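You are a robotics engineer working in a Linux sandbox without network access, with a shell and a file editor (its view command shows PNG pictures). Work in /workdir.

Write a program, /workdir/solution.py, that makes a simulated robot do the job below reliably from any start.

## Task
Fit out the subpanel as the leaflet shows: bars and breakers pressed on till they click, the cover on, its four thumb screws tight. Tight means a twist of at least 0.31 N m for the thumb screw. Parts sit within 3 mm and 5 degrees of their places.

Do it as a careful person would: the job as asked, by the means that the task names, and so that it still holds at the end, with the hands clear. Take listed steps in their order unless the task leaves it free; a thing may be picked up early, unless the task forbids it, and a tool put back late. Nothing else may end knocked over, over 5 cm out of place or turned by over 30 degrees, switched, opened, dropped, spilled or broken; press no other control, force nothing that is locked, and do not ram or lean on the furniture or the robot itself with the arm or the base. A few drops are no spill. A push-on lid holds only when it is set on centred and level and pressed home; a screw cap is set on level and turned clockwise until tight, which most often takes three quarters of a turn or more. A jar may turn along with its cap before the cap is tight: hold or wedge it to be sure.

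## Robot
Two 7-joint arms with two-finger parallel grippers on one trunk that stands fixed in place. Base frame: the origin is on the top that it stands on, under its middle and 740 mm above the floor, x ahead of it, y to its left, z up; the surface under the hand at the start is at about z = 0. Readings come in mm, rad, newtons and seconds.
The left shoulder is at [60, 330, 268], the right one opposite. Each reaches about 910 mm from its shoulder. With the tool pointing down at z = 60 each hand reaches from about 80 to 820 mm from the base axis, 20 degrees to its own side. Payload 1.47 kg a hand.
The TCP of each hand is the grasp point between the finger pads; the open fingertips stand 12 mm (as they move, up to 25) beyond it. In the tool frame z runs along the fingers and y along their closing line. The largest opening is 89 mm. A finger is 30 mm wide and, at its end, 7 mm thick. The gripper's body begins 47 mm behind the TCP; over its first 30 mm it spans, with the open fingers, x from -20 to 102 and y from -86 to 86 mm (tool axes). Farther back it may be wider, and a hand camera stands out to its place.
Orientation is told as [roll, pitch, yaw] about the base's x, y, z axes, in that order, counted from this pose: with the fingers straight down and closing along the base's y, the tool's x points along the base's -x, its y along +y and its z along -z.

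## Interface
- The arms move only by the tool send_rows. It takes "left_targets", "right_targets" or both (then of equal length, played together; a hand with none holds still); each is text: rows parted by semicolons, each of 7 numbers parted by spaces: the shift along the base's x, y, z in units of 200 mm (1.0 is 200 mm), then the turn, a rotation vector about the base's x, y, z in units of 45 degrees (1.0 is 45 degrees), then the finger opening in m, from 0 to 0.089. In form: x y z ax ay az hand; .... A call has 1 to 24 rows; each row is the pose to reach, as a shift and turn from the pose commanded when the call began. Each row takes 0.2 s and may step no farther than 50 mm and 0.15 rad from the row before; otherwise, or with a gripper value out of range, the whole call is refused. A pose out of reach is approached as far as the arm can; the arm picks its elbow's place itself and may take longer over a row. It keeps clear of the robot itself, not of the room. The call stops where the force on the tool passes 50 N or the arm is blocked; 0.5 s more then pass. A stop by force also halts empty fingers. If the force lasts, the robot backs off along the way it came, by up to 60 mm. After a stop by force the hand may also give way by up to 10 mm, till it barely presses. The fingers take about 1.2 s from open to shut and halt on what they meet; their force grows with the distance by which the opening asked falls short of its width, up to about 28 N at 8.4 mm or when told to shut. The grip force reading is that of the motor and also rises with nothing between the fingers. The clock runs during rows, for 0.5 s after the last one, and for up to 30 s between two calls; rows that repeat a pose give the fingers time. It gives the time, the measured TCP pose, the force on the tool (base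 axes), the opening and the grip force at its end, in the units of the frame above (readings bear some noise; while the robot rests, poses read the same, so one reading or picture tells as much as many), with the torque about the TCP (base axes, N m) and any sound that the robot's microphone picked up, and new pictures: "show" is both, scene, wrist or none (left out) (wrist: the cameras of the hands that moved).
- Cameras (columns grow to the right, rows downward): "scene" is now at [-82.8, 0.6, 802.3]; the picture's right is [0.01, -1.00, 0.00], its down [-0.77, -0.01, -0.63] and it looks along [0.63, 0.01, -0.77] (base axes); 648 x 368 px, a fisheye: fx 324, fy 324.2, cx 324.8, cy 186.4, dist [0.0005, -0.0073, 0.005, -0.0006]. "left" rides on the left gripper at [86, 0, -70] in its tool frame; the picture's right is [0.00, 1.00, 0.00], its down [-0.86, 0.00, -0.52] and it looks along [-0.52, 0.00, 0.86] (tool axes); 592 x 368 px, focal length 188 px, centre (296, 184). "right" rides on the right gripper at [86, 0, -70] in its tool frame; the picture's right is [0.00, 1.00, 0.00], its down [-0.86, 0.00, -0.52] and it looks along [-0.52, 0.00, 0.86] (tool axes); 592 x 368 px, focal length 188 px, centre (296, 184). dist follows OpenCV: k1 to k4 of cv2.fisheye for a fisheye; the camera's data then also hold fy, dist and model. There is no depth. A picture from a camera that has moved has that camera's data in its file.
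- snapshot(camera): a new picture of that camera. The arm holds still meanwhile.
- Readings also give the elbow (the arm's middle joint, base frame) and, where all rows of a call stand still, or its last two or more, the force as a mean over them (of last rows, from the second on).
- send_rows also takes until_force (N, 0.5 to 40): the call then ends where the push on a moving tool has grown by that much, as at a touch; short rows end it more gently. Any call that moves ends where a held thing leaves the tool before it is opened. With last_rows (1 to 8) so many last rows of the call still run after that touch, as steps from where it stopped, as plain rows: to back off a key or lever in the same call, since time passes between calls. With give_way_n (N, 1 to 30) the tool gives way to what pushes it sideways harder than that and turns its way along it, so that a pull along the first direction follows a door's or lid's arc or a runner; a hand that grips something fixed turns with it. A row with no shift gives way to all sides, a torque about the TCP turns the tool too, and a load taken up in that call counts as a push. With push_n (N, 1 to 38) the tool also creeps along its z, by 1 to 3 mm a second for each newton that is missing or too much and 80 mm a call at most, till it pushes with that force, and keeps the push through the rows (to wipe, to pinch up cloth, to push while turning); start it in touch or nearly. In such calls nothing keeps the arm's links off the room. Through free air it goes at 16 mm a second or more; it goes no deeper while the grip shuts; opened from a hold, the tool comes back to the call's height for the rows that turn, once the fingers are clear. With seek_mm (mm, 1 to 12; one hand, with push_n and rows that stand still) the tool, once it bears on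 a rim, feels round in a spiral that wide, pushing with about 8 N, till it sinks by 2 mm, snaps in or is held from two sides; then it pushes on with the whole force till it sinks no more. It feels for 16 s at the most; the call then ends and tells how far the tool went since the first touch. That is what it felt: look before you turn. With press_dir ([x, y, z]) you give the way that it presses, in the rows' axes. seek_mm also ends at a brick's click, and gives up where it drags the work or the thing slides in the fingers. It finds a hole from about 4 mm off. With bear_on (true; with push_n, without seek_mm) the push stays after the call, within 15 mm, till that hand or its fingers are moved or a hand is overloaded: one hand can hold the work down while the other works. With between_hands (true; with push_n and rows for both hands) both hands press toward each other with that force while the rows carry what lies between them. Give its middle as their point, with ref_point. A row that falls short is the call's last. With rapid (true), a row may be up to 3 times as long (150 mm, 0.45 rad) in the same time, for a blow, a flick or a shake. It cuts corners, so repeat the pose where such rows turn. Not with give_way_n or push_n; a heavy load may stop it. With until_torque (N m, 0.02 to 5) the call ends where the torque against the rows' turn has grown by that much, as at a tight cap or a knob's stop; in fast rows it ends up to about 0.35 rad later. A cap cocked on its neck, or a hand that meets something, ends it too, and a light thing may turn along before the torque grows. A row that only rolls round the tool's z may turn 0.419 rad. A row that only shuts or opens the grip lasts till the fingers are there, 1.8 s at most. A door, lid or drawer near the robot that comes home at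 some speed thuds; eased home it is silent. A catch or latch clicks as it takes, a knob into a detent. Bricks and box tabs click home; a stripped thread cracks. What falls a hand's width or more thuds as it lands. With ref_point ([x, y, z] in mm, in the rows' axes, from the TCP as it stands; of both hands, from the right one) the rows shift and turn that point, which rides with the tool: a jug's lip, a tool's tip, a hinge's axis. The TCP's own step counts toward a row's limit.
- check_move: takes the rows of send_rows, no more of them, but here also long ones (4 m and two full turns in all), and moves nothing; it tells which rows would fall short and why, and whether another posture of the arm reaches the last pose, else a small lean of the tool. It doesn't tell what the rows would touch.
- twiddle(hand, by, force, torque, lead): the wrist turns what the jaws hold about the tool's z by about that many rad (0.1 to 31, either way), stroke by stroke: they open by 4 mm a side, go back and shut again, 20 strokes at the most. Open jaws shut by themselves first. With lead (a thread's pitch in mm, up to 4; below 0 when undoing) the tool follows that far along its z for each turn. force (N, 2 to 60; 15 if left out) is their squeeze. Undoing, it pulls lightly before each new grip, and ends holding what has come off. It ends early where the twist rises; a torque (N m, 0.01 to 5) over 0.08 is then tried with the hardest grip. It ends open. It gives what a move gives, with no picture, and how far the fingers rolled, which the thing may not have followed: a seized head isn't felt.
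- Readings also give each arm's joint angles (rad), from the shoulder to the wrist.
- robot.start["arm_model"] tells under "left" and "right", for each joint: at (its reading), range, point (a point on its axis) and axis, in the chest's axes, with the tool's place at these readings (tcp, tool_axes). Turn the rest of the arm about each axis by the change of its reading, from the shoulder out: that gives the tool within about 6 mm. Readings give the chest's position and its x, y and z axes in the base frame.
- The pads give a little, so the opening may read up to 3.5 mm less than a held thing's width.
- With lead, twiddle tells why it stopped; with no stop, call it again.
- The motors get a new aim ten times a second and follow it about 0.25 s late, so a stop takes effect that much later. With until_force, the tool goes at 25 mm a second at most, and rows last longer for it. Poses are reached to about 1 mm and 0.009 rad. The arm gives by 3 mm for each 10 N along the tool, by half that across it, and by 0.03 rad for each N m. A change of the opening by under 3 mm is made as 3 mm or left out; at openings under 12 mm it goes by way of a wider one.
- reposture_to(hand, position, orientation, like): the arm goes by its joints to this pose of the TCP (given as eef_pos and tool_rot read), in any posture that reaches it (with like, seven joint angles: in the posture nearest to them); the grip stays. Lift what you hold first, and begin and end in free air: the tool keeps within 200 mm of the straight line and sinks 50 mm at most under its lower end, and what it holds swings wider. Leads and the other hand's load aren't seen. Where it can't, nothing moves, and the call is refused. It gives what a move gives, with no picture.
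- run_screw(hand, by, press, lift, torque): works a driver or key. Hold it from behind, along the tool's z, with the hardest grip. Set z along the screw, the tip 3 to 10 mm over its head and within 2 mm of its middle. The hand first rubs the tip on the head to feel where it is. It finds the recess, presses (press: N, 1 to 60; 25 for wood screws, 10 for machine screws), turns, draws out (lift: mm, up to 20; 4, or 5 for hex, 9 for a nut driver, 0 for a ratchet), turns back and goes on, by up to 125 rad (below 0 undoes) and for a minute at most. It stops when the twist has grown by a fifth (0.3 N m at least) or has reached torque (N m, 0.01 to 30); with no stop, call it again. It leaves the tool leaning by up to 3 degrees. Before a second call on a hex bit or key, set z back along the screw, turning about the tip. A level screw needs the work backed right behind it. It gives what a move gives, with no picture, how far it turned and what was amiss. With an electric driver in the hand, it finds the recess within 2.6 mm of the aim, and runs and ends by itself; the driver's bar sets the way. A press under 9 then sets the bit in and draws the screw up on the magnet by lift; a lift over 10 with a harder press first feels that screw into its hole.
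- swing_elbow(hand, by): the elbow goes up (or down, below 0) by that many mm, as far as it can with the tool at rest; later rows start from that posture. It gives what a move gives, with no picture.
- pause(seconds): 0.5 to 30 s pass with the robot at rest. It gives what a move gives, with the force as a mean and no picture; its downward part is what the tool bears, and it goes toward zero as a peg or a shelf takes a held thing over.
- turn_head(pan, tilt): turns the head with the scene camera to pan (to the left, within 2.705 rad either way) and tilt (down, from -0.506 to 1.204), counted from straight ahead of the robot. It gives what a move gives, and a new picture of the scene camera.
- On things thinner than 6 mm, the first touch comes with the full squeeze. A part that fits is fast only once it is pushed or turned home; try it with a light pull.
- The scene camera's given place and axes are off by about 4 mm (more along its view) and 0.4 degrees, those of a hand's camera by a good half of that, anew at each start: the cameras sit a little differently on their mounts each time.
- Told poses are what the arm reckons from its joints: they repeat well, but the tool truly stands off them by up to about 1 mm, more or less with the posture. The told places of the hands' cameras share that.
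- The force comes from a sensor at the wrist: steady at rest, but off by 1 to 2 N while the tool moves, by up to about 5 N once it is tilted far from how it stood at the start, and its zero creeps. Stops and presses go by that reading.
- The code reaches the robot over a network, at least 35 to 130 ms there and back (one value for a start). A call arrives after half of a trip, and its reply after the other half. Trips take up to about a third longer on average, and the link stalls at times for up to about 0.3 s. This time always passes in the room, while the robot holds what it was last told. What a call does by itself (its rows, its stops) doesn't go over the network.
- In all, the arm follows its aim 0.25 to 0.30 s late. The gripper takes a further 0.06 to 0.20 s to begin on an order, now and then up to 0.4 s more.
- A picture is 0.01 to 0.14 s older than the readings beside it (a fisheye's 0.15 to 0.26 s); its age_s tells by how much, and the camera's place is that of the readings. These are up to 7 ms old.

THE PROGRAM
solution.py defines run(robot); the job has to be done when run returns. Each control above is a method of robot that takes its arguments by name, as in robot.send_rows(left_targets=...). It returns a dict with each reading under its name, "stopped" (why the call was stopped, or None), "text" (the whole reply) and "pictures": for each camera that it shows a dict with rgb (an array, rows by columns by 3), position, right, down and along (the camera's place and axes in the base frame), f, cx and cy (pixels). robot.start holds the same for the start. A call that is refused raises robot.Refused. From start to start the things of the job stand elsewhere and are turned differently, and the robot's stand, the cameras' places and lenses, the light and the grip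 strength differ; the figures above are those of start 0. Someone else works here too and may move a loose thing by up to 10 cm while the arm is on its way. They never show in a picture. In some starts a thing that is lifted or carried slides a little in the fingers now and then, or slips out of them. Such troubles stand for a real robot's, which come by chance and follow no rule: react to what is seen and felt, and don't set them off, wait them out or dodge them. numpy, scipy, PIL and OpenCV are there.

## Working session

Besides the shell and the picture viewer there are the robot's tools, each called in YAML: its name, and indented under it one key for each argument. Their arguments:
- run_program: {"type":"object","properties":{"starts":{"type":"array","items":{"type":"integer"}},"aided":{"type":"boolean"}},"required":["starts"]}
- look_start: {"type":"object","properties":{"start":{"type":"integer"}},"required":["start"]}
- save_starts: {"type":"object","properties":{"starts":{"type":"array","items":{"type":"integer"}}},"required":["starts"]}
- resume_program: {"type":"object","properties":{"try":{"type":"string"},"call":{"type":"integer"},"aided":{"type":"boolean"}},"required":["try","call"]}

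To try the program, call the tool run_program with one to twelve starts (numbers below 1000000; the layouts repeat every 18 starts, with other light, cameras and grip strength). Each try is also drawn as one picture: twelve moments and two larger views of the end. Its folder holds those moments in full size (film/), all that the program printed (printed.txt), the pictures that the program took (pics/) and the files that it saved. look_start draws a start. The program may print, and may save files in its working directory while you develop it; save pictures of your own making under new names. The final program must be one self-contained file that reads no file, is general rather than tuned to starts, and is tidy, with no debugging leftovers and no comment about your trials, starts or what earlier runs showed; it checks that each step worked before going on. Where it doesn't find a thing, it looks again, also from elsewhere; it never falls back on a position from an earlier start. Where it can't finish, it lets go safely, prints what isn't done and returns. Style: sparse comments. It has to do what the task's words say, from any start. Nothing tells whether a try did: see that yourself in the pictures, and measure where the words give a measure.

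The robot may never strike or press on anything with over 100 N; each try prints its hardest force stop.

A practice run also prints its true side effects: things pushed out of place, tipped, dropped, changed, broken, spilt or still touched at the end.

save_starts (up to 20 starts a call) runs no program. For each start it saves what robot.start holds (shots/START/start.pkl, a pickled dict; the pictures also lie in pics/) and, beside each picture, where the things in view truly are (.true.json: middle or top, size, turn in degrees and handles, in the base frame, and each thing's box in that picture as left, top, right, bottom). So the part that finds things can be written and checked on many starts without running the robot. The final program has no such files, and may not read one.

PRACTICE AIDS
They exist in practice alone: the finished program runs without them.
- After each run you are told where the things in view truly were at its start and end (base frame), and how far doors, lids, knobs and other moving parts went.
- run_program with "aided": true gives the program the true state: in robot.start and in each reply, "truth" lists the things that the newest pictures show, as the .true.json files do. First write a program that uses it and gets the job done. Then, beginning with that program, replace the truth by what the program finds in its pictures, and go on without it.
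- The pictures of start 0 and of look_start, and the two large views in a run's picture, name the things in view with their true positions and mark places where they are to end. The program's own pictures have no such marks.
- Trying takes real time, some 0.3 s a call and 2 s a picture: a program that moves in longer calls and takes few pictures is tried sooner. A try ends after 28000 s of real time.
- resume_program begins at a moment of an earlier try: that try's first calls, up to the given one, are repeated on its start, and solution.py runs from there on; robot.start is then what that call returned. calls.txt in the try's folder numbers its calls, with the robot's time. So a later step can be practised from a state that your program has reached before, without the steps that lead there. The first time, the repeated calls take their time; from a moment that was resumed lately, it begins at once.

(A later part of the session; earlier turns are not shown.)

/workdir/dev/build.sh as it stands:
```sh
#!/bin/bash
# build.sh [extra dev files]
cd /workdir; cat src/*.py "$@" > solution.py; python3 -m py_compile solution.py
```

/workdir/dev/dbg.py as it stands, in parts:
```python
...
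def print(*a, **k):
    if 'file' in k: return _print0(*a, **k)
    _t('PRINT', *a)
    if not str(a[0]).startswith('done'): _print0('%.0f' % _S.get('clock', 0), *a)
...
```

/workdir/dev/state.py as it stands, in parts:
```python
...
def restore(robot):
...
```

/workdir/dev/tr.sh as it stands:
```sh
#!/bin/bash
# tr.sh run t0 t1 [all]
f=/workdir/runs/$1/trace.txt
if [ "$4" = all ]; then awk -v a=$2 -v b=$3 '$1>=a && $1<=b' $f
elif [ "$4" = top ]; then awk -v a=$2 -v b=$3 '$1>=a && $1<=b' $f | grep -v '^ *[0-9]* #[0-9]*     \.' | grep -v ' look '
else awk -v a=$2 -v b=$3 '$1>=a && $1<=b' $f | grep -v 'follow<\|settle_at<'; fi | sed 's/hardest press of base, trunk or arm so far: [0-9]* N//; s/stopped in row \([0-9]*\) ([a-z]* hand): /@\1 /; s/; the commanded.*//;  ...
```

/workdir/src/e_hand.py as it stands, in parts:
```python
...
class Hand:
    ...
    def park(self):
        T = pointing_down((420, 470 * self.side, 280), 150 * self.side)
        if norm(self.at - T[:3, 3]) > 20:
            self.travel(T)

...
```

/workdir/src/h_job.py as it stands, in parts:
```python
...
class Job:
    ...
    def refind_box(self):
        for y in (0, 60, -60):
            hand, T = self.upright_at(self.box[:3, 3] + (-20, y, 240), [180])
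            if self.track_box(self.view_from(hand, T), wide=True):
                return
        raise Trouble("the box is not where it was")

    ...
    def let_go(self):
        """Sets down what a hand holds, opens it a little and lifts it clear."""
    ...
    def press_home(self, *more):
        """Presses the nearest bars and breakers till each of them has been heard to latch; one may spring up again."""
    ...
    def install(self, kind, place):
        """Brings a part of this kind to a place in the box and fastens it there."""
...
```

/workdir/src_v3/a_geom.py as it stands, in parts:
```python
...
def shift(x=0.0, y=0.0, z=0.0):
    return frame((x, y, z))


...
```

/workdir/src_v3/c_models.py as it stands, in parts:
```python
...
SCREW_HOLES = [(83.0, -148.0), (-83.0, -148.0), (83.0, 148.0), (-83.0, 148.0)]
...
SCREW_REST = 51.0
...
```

```bash
cd /workdir && cat src/g_find.py
```

```text
# ---------------------------------------------------------------- finding things

USUAL_LIGHT = 88


def chroma(rgb):
    rgb = rgb + 8
    return np.log(rgb[..., 0] / rgb[..., 1]), np.log(rgb[..., 2] / rgb[..., 1]), rgb.mean(-1)


def tone(rgb, name):
    """How well colours fit a material, from 0 to 1."""
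    red, blue, light = chroma(rgb)
    plain = ramp(red, -0.09, -0.02) * ramp(red, 0.35, 0.25) * ramp(blue, -0.24, -0.14) * ramp(blue, 0.25, 0.15)
    return {"plain": lambda: plain,
            "grey": lambda: plain * ramp(light, 80, 120) * ramp(red - blue, 0.27, 0.18),
            "white": lambda: plain * ramp(light, 130, 180) * ramp(red - blue, 0.2, 0.1),
            "black": lambda: np.maximum(plain * ramp(light, 135, 90), ramp(light, 45, 30)),
            "wood": lambda: ramp(red, -0.04, 0.02) * ramp(red, 0.35, 0.25) * ramp(red - blue, 0.16, 0.26) * ramp(light, 60, 90),
            "mat": lambda: ramp(red, 0.0, -0.06) * ramp(blue, 0.0, -0.08),
            "red": lambda: ramp(red, 0.3, 0.6) * ramp(blue, -0.4, -0.28),
            "green": lambda: ramp(red, -0.22, -0.45) * ramp(blue, 0, -0.15),
            "blue": lambda: ramp(blue, 0.15, 0.35),
            "copper": lambda: ramp(red - blue, 0.2, 0.6)}[name]().astype(np.float32)


def shade(shape, T, views, solid, name):
    """How well one solid of a shape shows that material."""
    hull = apply(T, shape.hulls[solid])
    if len(shape.hulls) == 1:
        # A bar's sides mirror what it lies on, so only its upper face tells.
        hull = hull[np.argsort(hull @ (T[:3, :3] @ np.round(T[2, :3] / abs(T[2, :3]).max() * 0.5001)))[4:]]
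    points = np.vstack([hull.mean(0) + k * (hull - hull.mean(0)) for k in (0.25, 0.5, 0.75)])
    values = np.concatenate([tone(view.colours(points), name)[view.shows(points)] for view in views])
    return float(values.mean()) if len(values) else 0.0


class Plan:
    """A picture laid flat on one level, with the things already known blanked out."""

    def __init__(self, view, level, step, known=(), in_box=False):
        self.step = step
        half = int(1.3 * (view.eye[2] - level) / step)
        grid = np.arange(-half, half + 1) * step
        self.points = np.dstack([*np.meshgrid(grid + view.eye[0], grid + view.eye[1]), np.full((len(grid),) * 2, level)])
        free = view.beside(known, in_box)
        self.shown = view.shows(self.points).astype(np.float32)
        self.open = (view.at(free, view.project(self.points)) > 0) & (self.points[..., 0] > 320) & (self.points[..., 0] < 790)
        self.rgb = view.colours(self.points).astype(np.float32)

    def tones(self, *names):
        return np.dstack([tone(self.rgb, name) * self.shown for name in names])

    def mean(self, image, size):
        return cv2.blur(image, tuple(int(v / self.step / 2) * 2 + 1 for v in size), borderType=cv2.BORDER_CONSTANT)

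    def ring(self, image, inner, outer):
        a, b = np.prod(inner), np.prod(outer)
        return (self.mean(image, outer) * b - self.mean(image, inner) * a) / (b - a)

    def peaks(self, layers, measure, yaws, apart, least, most):
        """The best places and yaws for `measure`, which rates a pattern lying along x at each place."""
        n = len(layers)
        best, turned = np.zeros((n, n), np.float32), np.zeros((n, n))
        for yaw in yaws:
            turn = cv2.getRotationMatrix2D(((n - 1) / 2,) * 2, float(yaw), 1)
            score = measure(*cv2.split(cv2.warpAffine(layers, turn, (n, n))))
            score = cv2.warpAffine(score, turn, (n, n), flags=cv2.INTER_LINEAR | cv2.WARP_INVERSE_MAP)
            turned[score > best] = yaw
            best = np.maximum(best, score)
        best *= self.open
        found = []
        while len(found) < most and best.max() > least:
            row, column = np.unravel_index(best.argmax(), best.shape)
            found.append((float(best[row, column]), self.points[row, column], turned[row, column]))
            cv2.circle(best, (int(column), int(row)), int(apart / self.step), 0, -1)
        return found


def best_fit(shape, guesses, views, span, dofs, reaches=(4, 3, 2, 1.5, 1.5), others=(), keep=3, hold=0.05):
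    rough = sorted((align(shape, T, views, span, others) for T in guesses), key=lambda f: -f.evidence)
    fine = [fit(shape, f.pose, views, dofs, reaches, others, hold=hold) for f in rough[:keep]]
    return max(fine, key=lambda f: f.evidence, default=Fit(np.eye(4), 0.0, 0.0))


def balance(views, box):
    """Sets a camera's gains so that its pictures of the box are of middling brightness and the box's posts are grey."""
    posts = apply(box, [(x + a, y + b, BOX_TOP) for x, y in SCREW_HOLES for a in (-8, 8) for b in (-8, 8)])
    colours = np.vstack([view.at(view.img, view.project(posts[view.shows(posts)])) for view in views])
    grey = np.median(colours[colours.max(1) <= max(245, np.quantile(colours.max(1), 0.2))], 0)
    views[0].gain[:] = grey.mean() / grey * USUAL_LIGHT / np.mean([view.img.mean() for view in views])


def find_box(view):
    """Looks for the dark slot block in its grey tray; the box's x points away from the copper stabs."""
    plan = Plan(view, 15, 3)
    red, blue, light = chroma(plan.rgb)
    layers = np.dstack([ramp(light, 100, 60), ramp(np.hypot(red, blue), 0.35, 0.2)]) * plan.shown[..., None]

    def measure(dark, dull):
        return plan.mean(dark, (70, 250)) - plan.ring(dark, (95, 275), (170, 300)) + plan.mean(dull, (190, 320)) - 1
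    marks = plan.peaks(layers.astype(np.float32), measure, range(0, 180, 4), 100, 0.05, 3)
    guesses = [frame(at * [1, 1, 0]) @ spin(Z, yaw + more) for _, at, yaw in marks for more in range(-8, 9, 2)]
    found = best_fit(BOX, guesses, [view], 36, "xyc")
    if found.match < 0.5:
        return None
    stabs = np.array([(x, (n - 4.5) * SLOT_PITCH + y, 18) for n in range(10) for x in (-29, -25, -21) for y in (-2, 0, 2)])
    return max((found.pose, found.pose @ spin(Z, 180)), key=lambda T: tone(view.colours(apply(T, stabs)), "copper").sum())


def find_cover(views, known, level=20, guesses=()):
    guesses = list(guesses)
    for view in views:
        plan = Plan(view, level, 3, known)

        def measure(grey):
            return (plan.ring(grey, (60, 270), (190, 320)) - 0.5 * plan.mean(grey, (36, 240))
                    - plan.ring(grey, (215, 345), (250, 380)))
        guesses += [frame(at) @ spin(Z, yaw) for _, at, yaw in plan.peaks(plan.tones("grey"), measure, range(0, 180, 3), 40, 0.2, 2)]
    found = best_fit(COVER, guesses, views, 15, "xyzabc", (10, 8, 6, 4, 3, 2, 1.5), known)
    return found.pose if found.match > 0.5 else None


def find_board(views, known):
    """The board, with its x toward the row of screw holes."""
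    guesses = []
    for view in views:
        plan = Plan(view, BOARD_TOP, 3)
        layers = plan.tones("wood", "black")
        glare = ramp(plan.rgb[..., 0] / view.gain[0], 240, 250) * ramp(plan.rgb[..., 1] / view.gain[1], 200, 220)
        layers[..., 0] = np.maximum(layers[..., 0], glare * plan.shown)

        def measure(wood, black):
            return plan.mean(wood + 0.7 * black, 2 * BOARD_HALF) - plan.ring(wood, 2 * BOARD_HALF + 8, 2 * BOARD_HALF + 45)
        for _, at, yaw in plan.peaks(layers, measure, range(-45, 46, 3), 20, 0.3, 3):
            guesses.append(frame(at * [1, 1, 0]) @ spin(Z, yaw))
    found = best_fit(BOARD, guesses, views, 20, "xyc", (8, 6, 4, 3, 2, 1.5), known)
    return found.pose if found.match > 0.28 else None


def seeds(kind, view, known, in_box=False):
    """Places in a picture where a part of this kind may be: (score, point on the line of sight, yaw)."""
    grounds = [BOARD] + [COVER] * in_box + [BOX] * (in_box and kind not in BAR_PLACES)
    known = [(shape, T) for shape, T in known if shape not in grounds]
    if kind == "screw":
        plan = Plan(view, 22, 2, known, in_box)

        def measure(black, plain):
            # In deep shadow everything is black, but the mat keeps its tint.
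            return sum(plan.mean(knob, (16, 16)) - 0.8 * plan.ring(knob, (36, 36), (50, 50)) for knob in (black / 2, black * plain / 2))
        return plan.peaks(plan.tones("black", "plain"), measure, [0], 22, 0.2, 8)
    if kind in BAR_PLACES:
        plan = Plan(view, 22, 2, known, in_box)
        vivid = 2 * plan.rgb - plan.rgb.mean(2, keepdims=True)
        metal = (1 - plan.tones("mat", "wood").max(2)) * ramp(plan.rgb.mean(2), 35, 60)

        def measure(*layers):
            image, metal, free = np.dstack(layers[:3]), layers[3], cv2.erode(layers[4], np.ones((3, 3)))
            gx, gy = (np.linalg.norm(cv2.Sobel(image, -1, *order), axis=2) for order in ((1, 0), (0, 1)))
            side = cv2.dilate(plan.mean(ramp(gy - 1.5 * gx, 15, 120) * free, (80, 2)), np.ones((3, 1)))
            end = cv2.dilate(plan.mean(ramp(gx - gy, 15, 120) * free, (2, 10)), np.ones((1, 9)))
            sides = np.minimum(np.roll(side, 4, 0), np.roll(side, -4, 0))
            ends = np.roll(end, 22, 1) + np.roll(end, -22, 1)
            return sides * (0.3 + 0.35 * ends) * (0.2 + 0.8 * plan.mean(metal * free, (84, 10)))
        layers = np.dstack([vivid, metal, plan.open]).astype(np.float32)
        return plan.peaks(layers, measure, range(0, 180, 4), 25, 0.08, 4)
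    plan = Plan(view, 68, 2, known, in_box)
    wide = 2 * SHAPES[kind].hulls[2][:, 1].max()

    def measure(colour, black):
        return (plan.mean(colour, (44, wide)) - plan.ring(colour, (56, wide + 12), (76, wide + 32))
                + 0.3 * plan.ring(black, (46, wide), (72, wide)) * (plan.mean(colour, (44, wide)) > 0.2))

    def bulk(colour, black):
        return 0.3 * plan.mean((black + colour) * plan.open, (40, 40)) * ramp(plan.mean(black * plan.open, (40, 40)), 0.1, 0.3)
    layers = plan.tones(kind, "black")
    return plan.peaks(layers, measure, range(0, 180, 15), 30, 0.25, 5) + plan.peaks(layers, bulk, [0], 50, 0.18, 0 if in_box else 1)


def rests_at(kind, view, point, yaw, levels, usual):
    """Resting poses of a part that would show at this point of a picture: the usual ones, or all of them."""
    shape, ray, level = SHAPES[kind], point - view.eye, np.eye(4)
    around = [spin(Z, yaw + a) for a in range(0, 360, 15)]
    if kind in BAR_PLACES:
        along = spin(Z, yaw)[:3, 0]
        poses = [shift(z=z) @ axes((0, 0, 0), along, Z) for z in levels]
        for rise in (-0.6, -0.4, -0.2, 0.2, 0.4, 0.6):
            y = unit(along + rise * ray / ray[2])
            poses.append(resting(shape, axes((0, 0, 0), y, Z - y * y[2])))
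        if not usual:
            poses = [shift(z=z) @ resting(shape, a @ spin(X, 90)) for a in around[:6] for z in levels]
    elif kind == "screw":
        turns = [level, spin(Y, 180)] + [a @ spin(Y, tilt) for a in around[::3] for tilt in (56, 90)]
        poses = [shift(z=z) @ resting(shape, turn) for turn in turns for z in levels]
        poses += [shift(z=z - SHANK) for z in levels if z > SHANK]
    else:
        rests = [level] if usual else [spin(X, 90), spin(X, -90), spin(Y, 90), spin(Y, -90)]
        poses = [shift(z=z) @ resting(shape, a @ rest) for a in around for rest in rests for z in levels]
    middle = shape.hulls[2 if kind in COLOURS else 0].mean(0)
    return [frame(view.eye + ray * (apply(T, middle)[2] - view.eye[2]) / ray[2] - apply(T, middle)) @ T for T in poses]


def squared_up(kind, T, levels):
    """The pose stood square on the nearest level, where it nearly is so."""
    shape = SHAPES[kind]
    k = abs(T[2, :3]).argmax()
    up = T[:3, k] * np.sign(T[2, k])
    if angle(up, Z) > (22 if kind in BAR_PLACES else 10) or (kind == "screw" and k != 2):
        return None
    T = about(T, shape.middle(T), frame(turn=unit(np.cross(up, Z)) * angle(up, Z) * DEG))
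    sunk = [0, SHANK, BOX_TOP + COVER_THICK - SCREW_REST] if kind == "screw" and T[2, 2] > 0 else [0]
    gaps = np.subtract.outer(levels, sunk).ravel() - apply(T, shape.points)[:, 2].min()
    gap = gaps[abs(gaps).argmin()]
    return shift(z=gap) @ T if abs(gap) < (7 if kind in BAR_PLACES else 3) else None


def ribbing(T, views):
    """How strongly a bar's row of screw heads shows where this pose would have it."""
    y, best = np.arange(-31.5, 31.5, 0.75), 0.0
    for view, z in itertools.product(views, (12.2, 13.4)):
        line = np.column_stack([0 * y, y, 0 * y + z])
        seen = view.shows(apply(T, line)) & ~BARE_BAR.hides(apply(inv(T), view.eye), line)
        if seen.mean() > 0.7:
            light = np.sqrt(view.colours(apply(T, line[seen])))
            best = max(best, abs(np.exp(2j * np.pi * y[seen] / 9) @ (light - light.mean(0))).mean() / seen.sum())
    return best


def unrest(T, relief):
    """A penalty for a bar's pose in which half of it rests on nothing, is sunk into something or balances on an edge."""
    skin = BARE_BAR.skin[0]
    points = apply(T, skin)
    gaps = points[:, 2] - relief.height[relief.cells(points)]
    floating = gaps.min() if abs(T[2, 1]) > 0.9 else max(gaps[skin[:, 1] < 3].min(), gaps[skin[:, 1] > -3].min())
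    balancing = ramp(abs(T[2, 0] * T[2, 2]), 0.08, 0.25) * ramp(abs(T[2, 1]), 0.12, 0.06)
    return 0.3 * (ramp(floating, 2.5, 10) + ramp((gaps < -2).mean(), 0.03, 0.3) + balancing)


def settle_bar(poses, views, others, levels, guess):
    """The best of these poses after fitting. A bar's top is where its screw heads show; if they do not, it faces down."""
    shape, relief = SHAPES["silver"], Relief(others)

    def refit(model, T, dofs="xyzabc"):
        found = fit(model, T, views, dofs, (3, 2, 1.5, 1.5) if model is BARE_BAR else (2, 2, 1.5, 1.5), others)
        return found._replace(match=found.match - unrest(found.pose, relief))

    def better_square(model, found):
        square = squared_up("silver", found.pose, levels)
        square = found if square is None else refit(model, square, "xyc")
        return square._replace(match=max(square.match, found.match)) if square.match > found.match - 0.25 else found

    def best(starts):
        return max((better_square(BARE_BAR, refit(BARE_BAR, T)) for T in starts), key=lambda f: f.match)

    def turned(T, turn):
        return T @ about(np.eye(4), shape.centre, turn)

    aligned = sorted((align(BARE_BAR, T, views, 16, others) for T in poses), key=lambda f: -f.evidence)
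    rough = best([fit(BARE_BAR, f.pose, views, "xyzcu", (4, 3, 2), others).pose for f in aligned[:5]] + [poses[-1]])
    for _ in range(3 * (rough.match > 0.3)):
        hop = best([rough.pose @ shift(y=y) for y in (-12, -6, 6, 12)] + [turned(rough.pose, spin(Y, roll)) for roll in (-20, 20)])
        if hop.match < rough.match + 0.01:
            break
        rough = hop
    rolls = [turned(rough.pose, spin(Y, roll)) for roll in (0, 90, 180, 270)]
    fits = [refit(shape, T) for T in rolls]
    ribs = np.array([ribbing(f.pose, views) for f in fits])
    stood = guess is not None and abs(guess[2, 1]) > 0.9
    likely = [0.07 * (angle(T[:3, 2], guess[:3, 2]) < 45) if stood else -0.15 * round(T[2, 2]) for T in rolls]
    found = better_square(shape, fits[(ribs + likely).argmax()])
    return found._replace(match=found.match + 0.05 if ribs.max() > 0.3 else min(found.match, 0.57))


def settle(kind, poses, views, others, levels, guess):
    """The best of these poses after fitting; the part is taken to tilt only where the pictures insist."""
    if kind in BAR_PLACES:
        return settle_bar(poses, views, others, levels, guess)
    shape, screw = SHAPES[kind], kind == "screw"
    if screw and guess is not None and guess[2, 2] > 0.99 and guess[2, 3] > BOX_TOP - SHANK:
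        standing = fit(shape, guess, views, "xyz", (4, 3, 2, 1.5, 1.5), others)
        if standing.match > 0.5 and norm((standing.pose - guess)[:3, 3]) < 5:
            return standing
    found = best_fit(shape, poses, views, 9 if screw else 16, "xyzc", others=others, keep=5, hold=(0.05, 0.05, 6 if screw else 1, 0.05))
    if found.match < 0.3:
        return found
    tilted = fit(shape, found.pose, views, "xyzabc", (3, 2, 1.5, 1.5), others)
    found = tilted if tilted.match > found.match + (0.06 if screw else 0.02) else found
    square = squared_up(kind, found.pose, levels)
    if square is None:
        return found
    square = fit(shape, square, views, "xyc", (2, 2, 1.5, 1.5), others)
    return square if square.match > found.match - 0.1 else found


def plausible(kind, found, views, others):
    shape = SHAPES[kind]
    points = apply(found.pose, shape.points)
    core = apply(found.pose, shape.hulls[0].mean(0) + 0.6 * (shape.hulls[0] - shape.hulls[0].mean(0)))
    if not -5 < points[:, 2].min() < 90 or any(other.holds(apply(inv(T), core), -1).mean() > 0.2 for other, T in others):
        return False
    if kind in BAR_PLACES:
        copper, wood, mat = (shade(shape, found.pose, views, 0, name) for name in ("copper", "wood", "mat"))
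        return wood + mat < 0.65 and (copper > 0.35) == (kind == "copper")
    if kind == "screw":
        return shade(shape, found.pose, views, 0, "black") > 0.5
    face_down = found.pose[2, 2] < -0.3 and found.match > 0.48
    return (face_down or shade(shape, found.pose, views, 2, kind) > 0.12) and shade(shape, found.pose, views, 1, "black") > 0.25


def nearby(known, point):
    return [(shape, T) for shape, T in known if norm((T[:3, 3] - point)[:2]) < 100 + abs(shape.points).max()]


def find_parts(kind, count, views, known, levels_at, around, guess=None, in_box=False):
    """Up to `count` fits of loose parts of this kind around a point; `guess` is a pose to try first."""
    shape, found = SHAPES[kind], []
    marks = [(*seed, view) for view in views for seed in seeds(kind, view, known, in_box) if norm(seed[1] - around) < 350]
    marks = sorted(marks, key=lambda mark: -mark[0])[:6 + 4 * count]
    if guess is not None:
        marks.insert(0, (np.inf, apply(guess, shape.hulls[2 if kind in COLOURS else 0].mean(0)), heading(guess[:3, 1]), views[0]))
    for usual, (score, point, yaw, view) in itertools.product((True, False)[:1 + (kind != "screw")], marks):
        sure = [f.pose for f in found if f.match > 0.58]
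        if len(sure) >= count:
            break
        if any(shape.hides(apply(inv(T), view.eye), apply(inv(T), [2 * point - view.eye]), 4)[0] for T in sure):
            continue
        near = sorted((v for v in views if v.shows(point)), key=lambda v: norm(v.eye - point))[:3 if count > 1 else 4]
        others, levels = nearby(known, point), levels_at(point)
        poses = rests_at(kind, view, point, yaw, levels, usual) + [guess] * (score == np.inf)
        best = settle(kind, poses, near, others, levels, guess) if near else Fit(np.eye(4), 0.0, 0.0)
        expected = guess is not None and norm(shape.middle(best.pose) - shape.middle(guess)) < 6
        if kind == "screw":
            best = best._replace(match=min(best.match, 1.15 * best.match * best.count / (best.count + 30)))
        if best.match > (0.38 if expected or kind == "screw" else 0.5) and plausible(kind, best, near, others):
            rivals = [f for f in found if norm(shape.middle(f.pose) - shape.middle(best.pose)) < 22]
            if all(f.match < best.match for f in rivals):
                found = [f for f in found if all(f is not rival for rival in rivals)] + [best]
    return sorted(found, key=lambda f: -f.match)[:count]


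class Signs:
    """What in a picture speaks for or against a breaker of some colour, given the things already known."""

    def __init__(self, view, colour, known, relief):
        self.view, self.shape = view, SHAPES[colour]
        slope = view.on_level(np.dstack(np.meshgrid(*map(np.arange, view.size[::-1]))), 0) - view.eye
        self.ground = np.zeros(view.size, np.float32)
        for z in np.arange(2, 96, 2):
            self.ground[relief.height[relief.cells(view.eye + slope * (1 - z / view.eye[2]))] >= z] = z
        self.ground[view.free == 0] = np.inf
        weight = np.where(view.beside([thing for thing in known if thing[0] is not BOARD], True), 1, 0.1)
        tones = [2 * tone(view.img * view.gain, name) - 1 for name in ("black", colour)]
        self.tones = np.array([np.minimum(tones[0], weight / 2), 3 * np.minimum(tones[1], weight)])
        self.bank = np.array([cv2.dilate(layer.astype(np.int16), np.ones((3, 3))) for layer in view.bank[16:24]]) / 127

    def lookup(self, points):
        pixels = self.view.project(points)
        u, v = ((pixels[..., k] + 0.5).astype(int).clip(0, self.view.size[1 - k] - 1) for k in (0, 1))
        return pixels, u, v, points[..., 2] > self.ground[v, u] - 2

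    def rate(self, poses, edges):
        """How well the colours fit each pose and, with that weight, the edges."""
        eye = unit(np.einsum("ni,nij->nj", self.view.eye - poses[:, :3, 3], poses[:, :3, :3]) - self.shape.centre)
        points, normals, coloured = self.shape.skin
        _, u, v, shown = self.lookup(apply_all(poses, points))
        score = 4 * (self.tones[coloured, v, u] * shown * (eye @ normals.T).clip(0)).mean(1)
        if edges:
            rows = self.shape.rows[::2]
            one, other = eye @ rows[:, 6:9].T, eye @ rows[:, 9:12].T
            pixels, u, v, shown = self.lookup(apply_all(poses, rows[:, :3]))
            along = self.view.project(apply_all(poses, rows[:, :3] + rows[:, 3:6])) - pixels
            layer = np.round(np.arctan2(-along[..., 0], along[..., 1]) * 8 / np.pi).astype(int) % 8
            shown &= (one * other < 0) | ((one > 0) & (other > 0) & (rows[:, 15] > 0))
            score += 2.5 * edges * ((self.bank[layer, v, u] - 0.15) * shown).mean(1)
        return score


def find_tumbled(colour, views, known, point):
    """A breaker in any attitude near a point: random poses are laid on the known things, and the best ones refined."""
    shape, relief, chance = SHAPES[colour], Relief(known), np.random.default_rng(0)
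    signs = [Signs(view, colour, known, relief) for view in views]

    def placed(turns, middles):
        poses = np.tile(np.eye(4), (len(middles), 1, 1))
        poses[:, :3, :3], poses[:, :3, 3] = turns, middles - turns @ shape.centre
        return poses

    def sunk(poses):
        points = apply_all(poses, shape.skin[0][::3])
        return relief.height[relief.cells(points)] - points[..., 2]

    def rate(poses, edges):
        depth = sunk(poses)
        return np.mean([s.rate(poses, edges) for s in signs], 0) - 2 * (depth > 2).mean(1) + 0.01 * (depth.max(1) + 4).clip(None, 0)

    def best(poses, scores, count):
        """The best poses, but only a few that are alike."""
        order = np.argsort(-scores)[:4 * count]
        marks = apply_all(poses[order], shape.centre + 30 * np.eye(3)).reshape(len(order), -1)
        alike = np.tril(cdist(marks, marks) < 30, -1).sum(1)
        return poses[order[np.argsort(0.03 * alike.clip(0, 20) - scores[order])[:count]]]

    poses = placed(Rotation.from_quat(chance.normal(size=(24000, 4))).as_matrix(), point + chance.uniform(-80, 80, (24000, 3)))
    poses[:, 2, 3] += np.quantile(sunk(poses), 0.96, 1)
    scores = np.concatenate([rate(some, 0) for some in np.split(poses, 12)])
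    for keep, step in zip((600, 400, 300, 200, 150, 100, 80, 60, 50, 40), (9, 7, 6, 5, 4, 3, 2.5, 2, 1.5, 1)):
        brood = 3000 // keep
        parents = np.repeat(best(poses, scores, keep), brood, 0)
        steps = chance.normal(0, step, (len(parents), 6))
        steps[::brood] = 0
        turns = Rotation.from_rotvec(steps[:, 3:] / 35).as_matrix() @ parents[:, :3, :3]
        poses = placed(turns, apply_all(parents, shape.centre[None])[:, 0] + 0.7 * steps[:, :3])
        scores = rate(poses, ramp(step, 8, 4))
        fittest = brood * np.arange(keep) + scores.reshape(keep, brood).argmax(1)
        poses, scores = poses[fittest], scores[fittest]
    others = nearby(known, point)
    fits = [fit(shape, T @ spin(Z, flip), views, "xyzabc", (4, 3, 2, 1.5, 1.5), others) for T in best(poses, scores, 14) for flip in (0, 180)]
    merits = 0.5 * rate(np.array([f.pose for f in fits]), 0) + [f.match for f in fits]
    found = fits[merits.argmax()]
    return [found] if merits.max() > 0.48 and plausible(colour, found, views, others) else []


def in_hand(kind, grasp, view, may_turn):
    """The tool's pose on a held part, as the picture shows it; the part can only slide down or turn between the pads."""
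    line = view.tool[:3, 1]
    room = axes(apply(view.tool, (tip_reach(view.opening) - 4) * Z), line, line * line[2] - Z)
    shape, views, start = SHAPES[kind], [view.within(room)], inv(room) @ view.tool @ inv(grasp)
    dofs, turns = ("yxz", [0]) if kind == "screw" or not may_turn else ("yxzb", [0, -10, 10])

    def merit(slide, turn):
        T = shift(z=slide) @ spin(Y, turn) @ start
        seen = fit(shape, T, views, dofs, (3, 2, 1.5, 1.5), hold=[20, 8, 1 if slide else 8, 4][:len(dofs)])
        aside, across, down = (seen.pose @ inv(start))[:3, 3]
        return seen.match - 0.02 * (aside ** 2 + across ** 2 + min(abs(down), 3)) - 0.08 * bool(turn), shift(y=-across) @ seen.pose
    best, pose = max((merit(slide, turn) for slide, turn in itertools.product((0, 3, 5, 7), turns)), key=lambda pair: pair[0])
    return inv(room @ pose) @ view.tool if best > 0.3 else grasp
```

```bash
cd /workdir && cat > dev/z1.py <<'EOF'


def run(robot):
    job = restore(robot)
    job.loose = []
    job.refind_box()
    try:
        job.install("screw", shift(*SCREW_HOLES[3], SCREW_REST))
        job.press_home()
    except Trouble as why:
        print("FAILED", why)
    job.let_go()
    job.hand.park()
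EOF
tail -30 dev/dbg.py; cut -c1-200 dev/state.py | tail -20
```

```text
def fit(shape, start, views, *a, **k):
    r = _fit0(shape, start, views, *a, **k)
    n = _sys._getframe(1).f_code.co_name
    if n in ('sighted', 'track_box', 'tighten', 'pick_cover', 'locate_cover', 'calibrate', 'press_home', 'put_cover', 'check'):
        _t('  fit', n, 'd', (r.pose - start)[:3, 3], 'turn', rotvec(r.pose @ inv(start)) / DEG, 'm %.2f' % r.match)
    return r
_best0 = best_fit
def best_fit(shape, guesses, *a, **k):
    r = _best0(shape, guesses, *a, **k)
    if _sys._getframe(1).f_code.co_name in ('pick', 'track_box'):
        _t('  fit', _sys._getframe(1).f_code.co_name, 'd', (r.pose - guesses[0])[:3, 3], 'turn', rotvec(r.pose @ inv(guesses[0])) / DEG, 'm %.2f' % r.match)
    return r
_wrap(globals(), 'in_hand', before=lambda kind, grasp, view, turn: _STATES.append(dict(what='in_hand', kind=kind, grasp=grasp, turn=turn, look=len(_LOG) - 1)), after=lambda r, c, kind, grasp, view, turn: _t('  in_hand d', (inv(r) - inv(grasp))[:3, 3], 'turn', rotvec(inv(r) @ grasp) / DEG, 'm %.2f' % _fit0(SHAPES[kind], inv(r), [view.within(view.tool)], '', (1.5,)).match))
_wrap(globals(), 'find_parts', after=lambda r, c, kind, count, views, *a: count == 1 and _t('  found', kind, len(views), [('%.2f' % f.match, _p(f.pose)) for f in r], 'cpu %.0f' % c))
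_wrap(globals(), 'find_tumbled', after=lambda r, c, kind, *a: _t('  tumbled', kind, [('%.2f' % f.match, _p(f.pose)) for f in r], 'cpu %.0f' % c))
_wrap(Job, 'inspect', before=lambda job, kind, point, guess=None: _STATES.append(dict(_state(job), what='inspect', kind=kind, point=point, guess=guess, look=len(_LOG))))
_print0 = print
def print(*a, **k):
    if 'file' in k: return _print0(*a, **k)
    _t('PRINT', *a)
    if not str(a[0]).startswith('done'): _print0('%.0f' % _S.get('clock', 0), *a)
_run0 = run
def run(robot):
    try: _run0(robot)
    except Exception:
        _t(_tb.format_exc()); _print0(_tb.format_exc()[-900:])
    finally:
        _t('END'); _print0('end', _S.get('clock'), 'calls', _N[0], 'pics', len(_LOG), 'cpu %.0f' % _time.process_time())
        for l in _LOG: l['rgb'] = cv2.imencode('.png', l['rgb'])[1]
        _pk.dump(_LOG, open('log.pkl', 'wb')); _pk.dump(_STATES, open('states.pkl', 'wb'))


import base64 as _b64
def restore(robot):
    job = Job(robot); _S.update(job.shared)
    s = _pk.loads(_b64.b64decode(b'gASVHA4AAAAAAAB9lCiMBGNhbGyUTa0CjANib3iUjBZudW1weS5fY29yZS5tdWx0aWFycmF5lIwMX3JlY29uc3RydWN0lJOUjAVudW1weZSMB25kYXJyYXmUk5RLAIWUQwFilIeUUpQoSwFLBEsEhpRoBowFZHR5cGWUk
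    job.box, job.board, job.cover = s['box'], s['board'], s['cover']
    job.board_home = job.board[:3, 3]
    for h, lens, gain in zip(job.hands, s['lens'], s['gain']):
        h.lens[:], h.gain[:], h.asked = lens, gain, h.opening
    job.hand = job.left if s['hand'] == 'left' else job.right
    job.fitted = [Part(k, T) for k, T in s['fitted']]
    for k, T, sure, failed in s['loose']:
        job.loose.append(Part(k, T)); job.loose[-1].sure = sure
    job.shared['latched'] = sum(p.kind != 'screw' for p in job.fitted)
    return job
```

```bash
cd /workdir && sed -i 's/^def run(robot):/def _run0(robot):/' dev/z1.py && dev/build.sh dev/dbg.py dev/state.py dev/z1.py
```

```text
(no output)
```

resume_program:
  try: "035_start170"
  call: 687
  aided: true

```text
start 170: the program ran to its end; ended at 2422 s after 321 calls; force stops 0; side effects: none; picture: runs/038_start170/film.png
truly, at the start (base frame, mm): dead front cover middle [440.0, -460.0, 38.0], turned 7.0 degrees; double breaker middle [365.0, 290.0, 51.0], turned 90.0 degrees; plug-on breaker middle [481.0, 94.0, 51.0], turned 90.0 degrees; plug-on breaker middle [480.0, 310.0, 51.0], turned 90.0 degrees; plug-on breaker middle [366.0, 94.0, 51.0], turned 90.0 degrees; plug-on breaker middle [481.0, 148.0, 51.0], turned 90.0 degrees; plug-on breaker middle [366.0, 157.0, 51.0], turned 90.0 degrees; plug-on breaker middle [481.0, 256.0, 51.0], turned 90.0 degrees; plug-on breaker middle [481.0, 202.0, 51.0], turned 90.0 degrees; plug-on breaker middle [366.0, 220.0, 51.0], turned 90.0 degrees; neutral bar middle [617.0, 266.0, 24.0], turned 90.0 degrees; ground bar middle [618.0, 138.0, 24.0], turned 90.0 degrees; thumb screw middle [566.0, 112.0, 21.0], turned 90.0 degrees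; thumb screw middle [566.0, 172.0, 21.0], turned 90.0 degrees; thumb screw middle [566.0, 232.0, 21.0], turned 90.0 degrees; thumb screw middle [565.0, 292.0, 21.0], turned 90.0 degrees
truly, at the end (base frame, mm): dead front cover middle [500.0, -151.0, 74.0], turned 89.0 degrees; double breaker middle [499.0, -253.0, 47.0], turned 90.0 degrees; plug-on breaker middle [499.0, -215.0, 47.0], turned 90.0 degrees; plug-on breaker middle [499.0, -190.0, 47.0], turned 90.0 degrees; plug-on breaker middle [500.0, -164.0, 47.0], turned 89.0 degrees; plug-on breaker middle [500.0, -139.0, 47.0], turned 90.0 degrees; plug-on breaker middle [500.0, -113.0, 47.0], turned 89.0 degrees; plug-on breaker middle [501.0, -37.0, 47.0], turned 90.0 degrees; plug-on breaker middle [501.0, -63.0, 47.0], turned 90.0 degrees; plug-on breaker middle [500.0, -88.0, 47.0], turned 90.0 degrees; thumb screw middle [582.0, -300.0, 62.0], turned -72.0 degrees; thumb screw middle [416.0, -299.0, 62.0], turned -166.0 degrees; thumb screw middle [418.0, -3.0, 62.0], turned 8.0 degrees; cover rest middle [469.0, -461.0, 10.0], turned 98.0 degrees; breaker board middle [476.0, 202.0, 9.0], turned 90.0 degrees; subpanel box middle [500.0, -152.0, 28.0], turned 90.0 degrees
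2107 screw: it sticks where it is; trying again
end 2421.5 calls 318 pics 114 cpu 115
```

```bash
cd /workdir; dev/tr.sh 038_start170 0 3000 top | cut -c1-220 | head -80
```

```text
1663 #2 fit track_box d [0.1 0.3 0 ] turn [0 0 0] m 0.84
1663 #2 fit track_box d [-75.3 -74.4 0 ] turn [ 0 0 16] m 0.85
1663 #2 fit track_box d [0.1 0 0 ] turn [ 0 0 0] m 0.83
1663 #2 INSTALL screw [-83 148 51]
1673 #10 found screw 4 [] cpu 5
1673 #10 SURVEY cpu 5 board [476 200.6 0 ] tilt 0 yaw 0.0
1673 #10 HUNT screw
1687 #16 found screw 2 [] cpu 2
1699 #20 found screw 4 [] cpu 4
1699 #20 INSPECT screw [520.1 60 22 ] -> None cpu 6
1710 #24 found screw 2 [] cpu 2
1718 #28 found screw 4 [] cpu 4
1718 #28 INSPECT screw [454.1 62 22 ] -> None cpu 7
1734 #34 found screw 2 [] cpu 2
1740 #38 found screw 4 [] cpu 4
1740 #38 INSPECT screw [396.1 32.4 22 ] -> None cpu 6
1752 #44 found screw 2 [] cpu 2
1762 #48 found screw 4 [] cpu 4
1762 #48 INSPECT screw [592.1 57.9 22 ] -> None cpu 6
1775 #56 found screw 2 [] cpu 2
1788 #60 found screw 4 [] cpu 3
1788 #60 INSPECT screw [ 412 -181.5 22 ] -> None cpu 5
1798 #65 found screw 2 [] cpu 2
1810 #69 found screw 4 [] cpu 3
1810 #69 INSPECT screw [ 390 -297.5 22 ] -> None cpu 5
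1823 #75 found screw 2 [] cpu 2
1832 #79 found screw 4 [] cpu 3
1832 #79 INSPECT screw [432.6 -77.1 22 ] -> None cpu 5
1840 #83 found screw 2 [] cpu 2
1849 #87 found screw 4 [] cpu 4
1849 #87 INSPECT screw [334.6 54.9 22 ] -> None cpu 6
1864 #94 found screw 2 [] cpu 2
1876 #98 found screw 4 [] cpu 3
1876 #98 INSPECT screw [747.5 130.2 22 ] -> None cpu 5
1894 #105 found screw 2 [] cpu 2
1902 #109 found screw 4 [] cpu 3
1902 #109 INSPECT screw [387.6 -82.6 22 ] -> None cpu 5
1911 #113 found screw 2 [] cpu 2
1919 #117 found screw 4 [] cpu 3
1919 #117 INSPECT screw [ 587.6 -248.6 22 ] -> None cpu 5
1929 #123 found screw 2 [] cpu 1
1936 #127 found screw 4 [] cpu 3
1936 #127 INSPECT screw [ 447.2 -123.4 22 ] -> None cpu 4
1950 #135 found screw 2 [] cpu 2
1960 #139 found screw 4 [] cpu 3
1960 #139 INSPECT screw [588.8 -9.9 22 ] -> None cpu 5
1973 #147 found screw 2 [] cpu 1
1980 #151 found screw 4 [] cpu 1
1980 #151 INSPECT screw [ 576.9 -335.3 22 ] -> None cpu 2
1985 #155 found screw 2 [] cpu 2
1992 #159 found screw 4 [] cpu 3
1992 #159 INSPECT screw [ 512.9 -303.3 22 ] -> None cpu 5
2003 #165 found screw 2 [] cpu 1
2013 #169 found screw 4 [] cpu 1
2013 #169 INSPECT screw [ 383.4 -957.7 22 ] -> None cpu 2
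2019 #171 REFUSED reposture_to reposture_to was refused: it found no way there; nothing moved
2030 #176 REFUSED reposture_to reposture_to was refused: it found no way there; nothing moved
2030 #176 REFUSED reposture_to reposture_to was refused: it found no way there; nothing moved
2032 #178 fit track_box d [ 0.1 -0.1 0 ] turn [ 0 0 0] m 0.81
2032 #178 fit track_box d [-75.2 -74.8 0 ] turn [ 0 0 16] m 0.81
2032 #178 fit track_box d [0 0 0] turn [ 0 0 0] m 0.80
2054 #188 fit track_box d [ 1.8 -0.2 0 ] turn [0 0 0.1] m 0.66
2054 #188 fit track_box d [-73.2 -75 0 ] turn [ 0 0 15.9] m 0.66
2054 #188 fit track_box d [0 0 0] turn [ 0 0 0] m 0.67
2065 #196 found screw 4 [('0.53', '[507 72 1.9] tilt 56 yaw -53.1')] cpu 2
2065 #196 SURVEY cpu 3 board [476.5 201.5 0 ] tilt 0 yaw 0.1
2065 #196 screw [507 72 1.9] tilt 56 yaw -53.1
2073 #200 found screw 2 [('0.63', '[585 -5.2 46.9] tilt 0 yaw -0.2')] cpu 1
2078 #204 found screw 2 [('0.55', '[584.4 -5 47.7] tilt 0 yaw -0.2')] cpu 0
2085 #208 found screw 4 [('0.60', '[584.4 -4.8 47.2] tilt 0 yaw -0.2')] cpu 0
2085 #208 INSPECT screw [514 62.7 9.8] -> [584.4 -4.8 47.2] tilt 0 yaw -0.2 cpu 1
2085 #208 PLAN screw [584.4 -4.8 47.2] tilt 0 yaw -0.2 -> [418.7 28.3 51 ] tilt 0 yaw -150.3 left cost 3 w 25 op 37 rel 35 g [ 0 0 39.8] leans 0 0 cpu 0.7
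2090 #211 fit pick d [ 0.1 -0.3 0 ] turn [0 0 0] m 0.71
2107 #222 PRINT screw: it sticks where it is; trying again
2107 #222 LET GO
2114 #228 fit track_box d [-0.1 0.2 0 ] turn [ 0 0 0] m 0.69
2114 #228 fit track_box d [ -75.7 -105.3 0 ] turn [ 0 0 15.9] m 0.61
2114 #228 fit track_box d [0 0 0] turn [ 0 0 0] m 0.79
2118 #232 found screw 2 [] cpu 2
2130 #236 found screw 4 [] cpu 4
```

View /workdir/runs/038_start170/film.png

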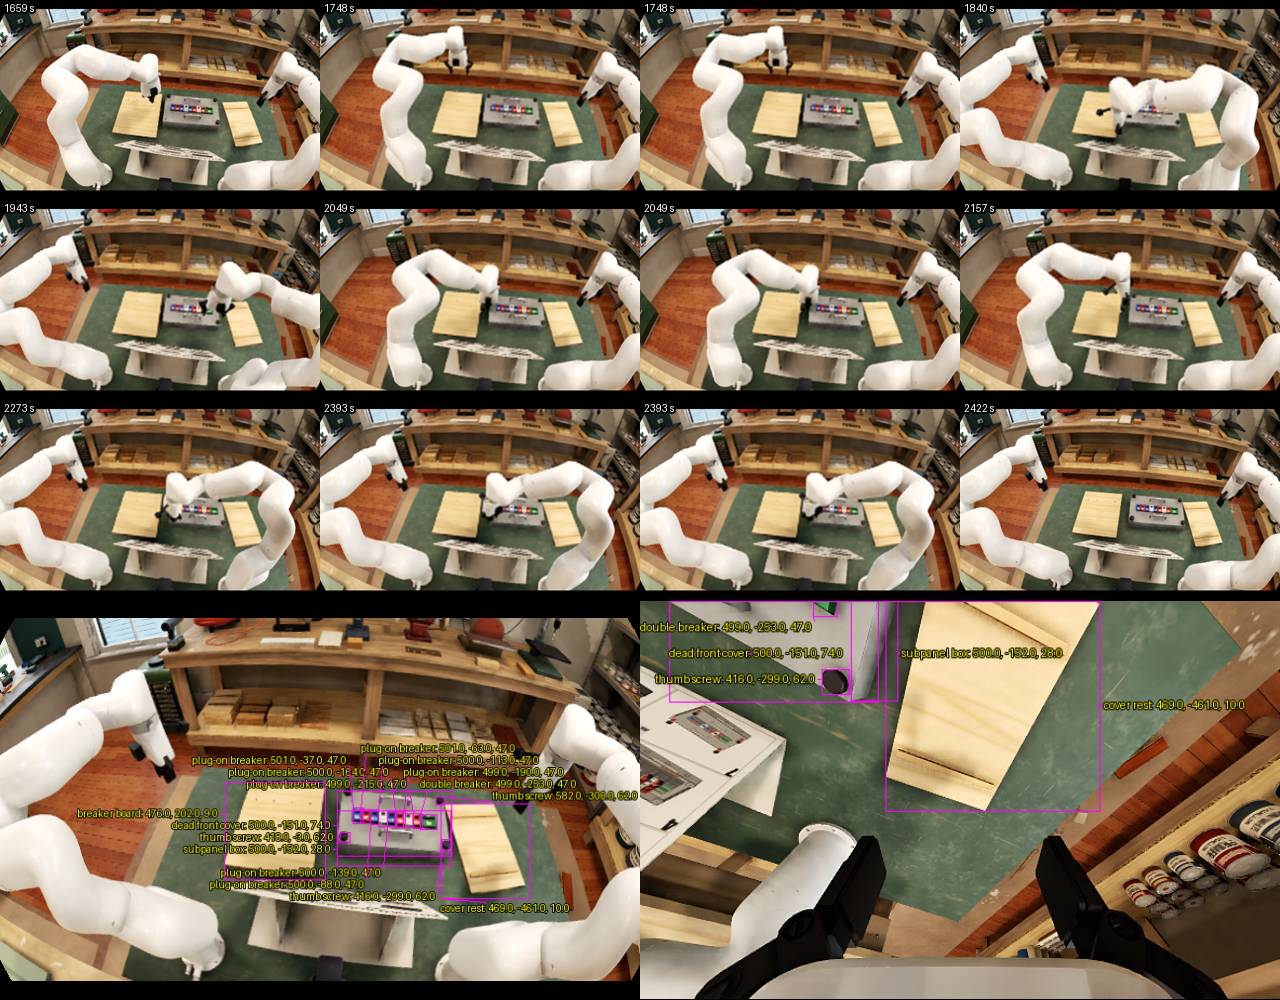

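```bash
cd /workdir && dev/tr.sh 038_start170 2110 3000 top | cut -c1-200 | head -40; cat src/d_view.py | sed -n 95,205p; ls dev | tr '\n' ' '
```

```text
2114 #228 fit track_box d [-0.1 0.2 0 ] turn [ 0 0 0] m 0.69
2114 #228 fit track_box d [ -75.7 -105.3 0 ] turn [ 0 0 15.9] m 0.61
2114 #228 fit track_box d [0 0 0] turn [ 0 0 0] m 0.79
2118 #232 found screw 2 [] cpu 2
2130 #236 found screw 4 [] cpu 4
2130 #236 INSPECT screw [584.4 -36 61.3] -> None cpu 7
2144 #244 found screw 4 [('0.50', '[506.9 72 1.9] tilt 56 yaw -51.7')] cpu 4
2144 #244 SURVEY cpu 4 board [476.3 201.3 0 ] tilt 0 yaw 0.2
2144 #244 screw [506.9 72 1.9] tilt 56 yaw -51.7
2152 #248 found screw 2 [('0.54', '[507.2 72.7 1.2] tilt 59 yaw -57.2')] cpu 2
2163 #252 found screw 4 [('0.50', '[507 72 1.6] tilt 56 yaw -56.9')] cpu 4
2163 #252 INSPECT screw [514.2 62.9 9.8] -> [507 72 1.6] tilt 56 yaw -56.9 cpu 6
2163 #252 PLAN screw [507 72 1.6] tilt 56 yaw -56.9 -> [418.6 -2.4 51 ] tilt 0 yaw -90.4 left cost 70 w 25 op 31 rel 35 g [-8.5 2.3 43.4] leans 13 53 cpu 2.6
2180 #256 fit pick d [-0.7 0.5 0 ] turn [0 0 0] m 0.40
2198 #265 in_hand d [ 0.1 0 0.1] turn [0 0 0] m 0.44
2212 #275 fit tighten d [-0.5 -0.2 0 ] turn [ 0 0 0] m 0.66
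2418 #317 fit track_box d [-0.4 1 0 ] turn [ 0 0 -0.1] m 0.77
2418 #317 fit track_box d [-75.9 -73.5 0 ] turn [ 0 0 15.9] m 0.77
2418 #317 fit track_box d [0 0 0] turn [ 0 0 0] m 0.78
2418 #317 LET GO
2422 #318 END
        keep = self.shows(points)
        for other, place in others:
            back = inv(place)
            keep[keep] = ~other.hides(apply(back, self.eye), apply(back, points[keep]), -0.5)
        index, points = index[keep], points[keep]
        pixels, ahead, dark = self.project(points + 0.1 * np.array([0 * points, shape.rows[index, 3:6], shape.rows[index, 12:15]]) @ T[:3, :3].T)
        along = unit(ahead - pixels)
        normal = along[:, ::-1] * [1, -1]
        return index, pixels, along, normal, ((dark - pixels) * normal).sum(1)

    @cached_property
    def bank(self):
        """Edge strength by direction: sixteen ways toward the darker side, then the same for either side."""
        root = 40 * np.sqrt(self.vivid.clip(-100) + 200)
        gx, gy = (cv2.Sobel(root, cv2.CV_32F, *order, scale=1 / 8) for order in ((1, 0), (0, 1)))
        xx, xy, yy, sx, sy = (a.mean(2) for a in (gx * gx, gx * gy, gy * gy, gx, gy))
        either, falling = [], []
        for a in np.arange(8) * np.pi / 8:
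            c, s = np.float32([np.cos(a), np.sin(a)])
            power = (c * c * xx + 2 * c * s * xy + s * s * yy).clip(0)
            strength = ramp(np.sqrt(power), 2, 12) * (power / (xx + yy + 0.01)) ** 2
            either.append(strength - 0.7 * cv2.blur(strength, (9, 9)))
            falling.append(c * sx + s * sy < 0)
        signed = [np.where(down == way, e, np.minimum(e, 0)) for way in (True, False) for e, down in zip(either, falling)]
        return (np.array(signed + either + either) * 127).astype(np.int8)

    def edges(self, shape, T, reach, others=()):
        """Pairs the shape's edge points with the picture's edges: indices, pixels, normals, strengths."""
        index, pixels, along, normal, darker = self.outline(shape, T, others)
        steps = np.arange(-np.ceil(reach) - 1, np.ceil(reach) + 1.1, 0.5)
        line = pixels[:, None] + steps[:, None] * normal[:, None]
        profile = sum(self.at(self.vivid, line + k * along[:, None]) for k in (-1, 0, 1)) / 3
        change = (profile[:, 2:] - profile[:, :-2]) / np.sqrt(0.5 + (profile[:, 2:] + profile[:, :-2]).mean(2, keepdims=True) / 400)
        strength = np.sqrt((change ** 2).mean(2))
        strength[change.sum(2) * darker[:, None] > 1e-6] *= 0.1
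        a, b, c = strength[:, :-2], strength[:, 1:-1], strength[:, 2:]
        steps = steps[2:-2]
        merit = np.where((b >= a) & (b > c), b, 0) * np.exp(-0.5 * (steps / (0.7 * reach)) ** 2)
        k, n = merit.argmax(1), np.arange(len(index))
        a, b, c = a[n, k], b[n, k], c[n, k]
        offset = steps[k] + 0.25 * np.clip((a - c) / np.minimum(a - 2 * b + c, -1e-6), -1, 1)
        return index, pixels + offset[:, None] * normal, normal, np.where(merit[n, k] > 0, b, 0)


class Fit(NamedTuple):
    pose: np.ndarray
    match: float
    evidence: float
    count: float = 0.0


def align(shape, T, views, span, others=()):
    """Slides a shape over a level grid, `span` mm each way, to where most of its edges find an edge."""
    grid = np.arange(-span, span + 0.1, max(1.5, span / 10))
    slides = np.array(list(itertools.product(grid, grid)))
    total, count = np.zeros(len(slides)), 1e-6
    for view in views:
        index, pixels, _, normal, darker = view.outline(shape, T, others)
        way = normal * np.where(darker < 0, -1, 1)[:, None]
        layer = np.round(np.arctan2(way[:, 1], way[:, 0]) * 8 / np.pi).astype(int) % 16 + 16 * (abs(darker) < 1e-6)
        points = apply(T, shape.rows[index, :3])
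        moved = pixels + np.tensordot(slides, view.project(points + np.eye(2, 3)[:, None]) - pixels, 1)
        u, v = ((moved[..., k] + 0.5).astype(int).clip(0, view.size[1 - k] - 1) for k in (0, 1))
        total += view.bank[layer, v, u] @ shape.rows[index, 16] / 127
        count += shape.rows[index, 16].sum()
    return Fit(shift(*slides[total.argmax()]) @ T, total.max() / count, total.max() - 0.15 * count)


def free_pose(start, dofs):
    """Poses near `start`: shifts x, y, z along the room's axes and turns a, b, c about them, u, v, w about its own."""
    def pose(values):
        v = dict.fromkeys("xyzabcuvw", 0.0) | dict(zip(dofs, values))
        T = about(start, start[:3, 3], frame(turn=np.array([v["a"], v["b"], v["c"]]) / 40))
        return shift(v["x"], v["y"], v["z"]) @ T @ frame(turn=np.array([v["u"], v["v"], v["w"]]) / 40)
    return pose


def fit(shape, start, views, dofs="xyzabc", reaches=(5, 3, 2, 1.5, 1.5), others=(), lens=None, hold=0.05):
    """Moves a shape till its edges lie on the pictures' edges; `match` is the share of edges that then agree.

    With `lens`, the camera's errors are solved for as well, in place."""
    pose = free_pose(start, dofs)
    n = len(dofs)
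    x = np.zeros(n) if lens is None else np.concatenate([np.zeros(n), lens / LENS_DOUBT])
    stiffness = np.concatenate([np.ones(n) * hold, np.full(len(x) - n, 3.0)])

    def misses(x, pairs):
        T = pose(x[:n])
        errors = None if lens is None else x[n:] * LENS_DOUBT
        return np.concatenate([((view.project(apply(T, shape.rows[index, :3]), errors) - pixels) * normal).sum(1)
                               for view, (index, pixels, normal, _) in zip(views, pairs)])

    for reach in reaches:
        pairs = [view.edges(shape, pose(x[:n]), reach, others) for view in views]
        strength = np.concatenate([pair[3] for pair in pairs])
        if len(strength) < 8:
            return Fit(start, 0.0, 0.0)
        weight = np.concatenate([shape.rows[pair[0], 16] for pair in pairs])
        trust = weight * np.clip((strength - 2) / 12, 0, 1)
        r = misses(x, pairs)
        if len(x):
            J = np.column_stack([(misses(x + d, pairs) - r) / 0.01 for d in 0.01 * np.eye(len(x))])
            dx = np.zeros(len(x))
            for scale in (0.6, 0.4, 0.3):
                w = trust / (1 + ((r + J @ dx) / (scale * reach)) ** 2) ** 2
                dx = -np.linalg.solve(J.T @ (J * w[:, None]) + np.diag(stiffness), J.T @ (w * r) + stiffness * x)
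            x, r = x + dx, r + J @ dx
        if lens is not None:
            lens[:] = x[n:] * LENS_DOUBT
    match = float((trust * np.exp(-0.5 * (r / 0.7) ** 2)).sum() / weight.sum())
    return Fit(pose(x[:n]), match, (match - 0.4) * weight.sum(), weight.sum())
a.py ba.py base.py build.sh c1.py c2.py c3.py c4.py c5.py c6.py c7.py crop.py data.py dbg.py drop.py e1.py e2.py e3.py e4.py e5.py e6.py g1.py k1.py k2.py k3.py k4.py l1.py leaf.py lens0.pkl m1.py m2.py m3.py meas.py mkb.py mks.py mkstate.py mksurv.py mkt.py mont.py ortho.py p1.py p2.py p3.py p4.py p5.py p6.py p7.py p8.py q1.py q2.py q3.py q4.py q5.py q6.py q7.py q8.py s1.py s2.py sag.py sg.py state.py sub.py sum.py t1.py t10.py t11.py t2.py t3.py t4.py t5.py t6.py t7.py t8.py t9.py tg.py tr.sh tri.py truth.py tum.py u1.py u2.py u3.py u4.py u5.py u6.py u7.py util.py v1.py v2.py v3.py w1.py w10.py w11.py w12.py w13.py w14.py w15.py w16.py w2.py w3.py w4.py w5.py w6.py w7.py w8.py w9.py x1.py x2.py x3.py x4.py x5.py x6.py x7.py y1.py y2.py y3.py y4.py y5.py y6.py y7.py y8.py z1.py 
```

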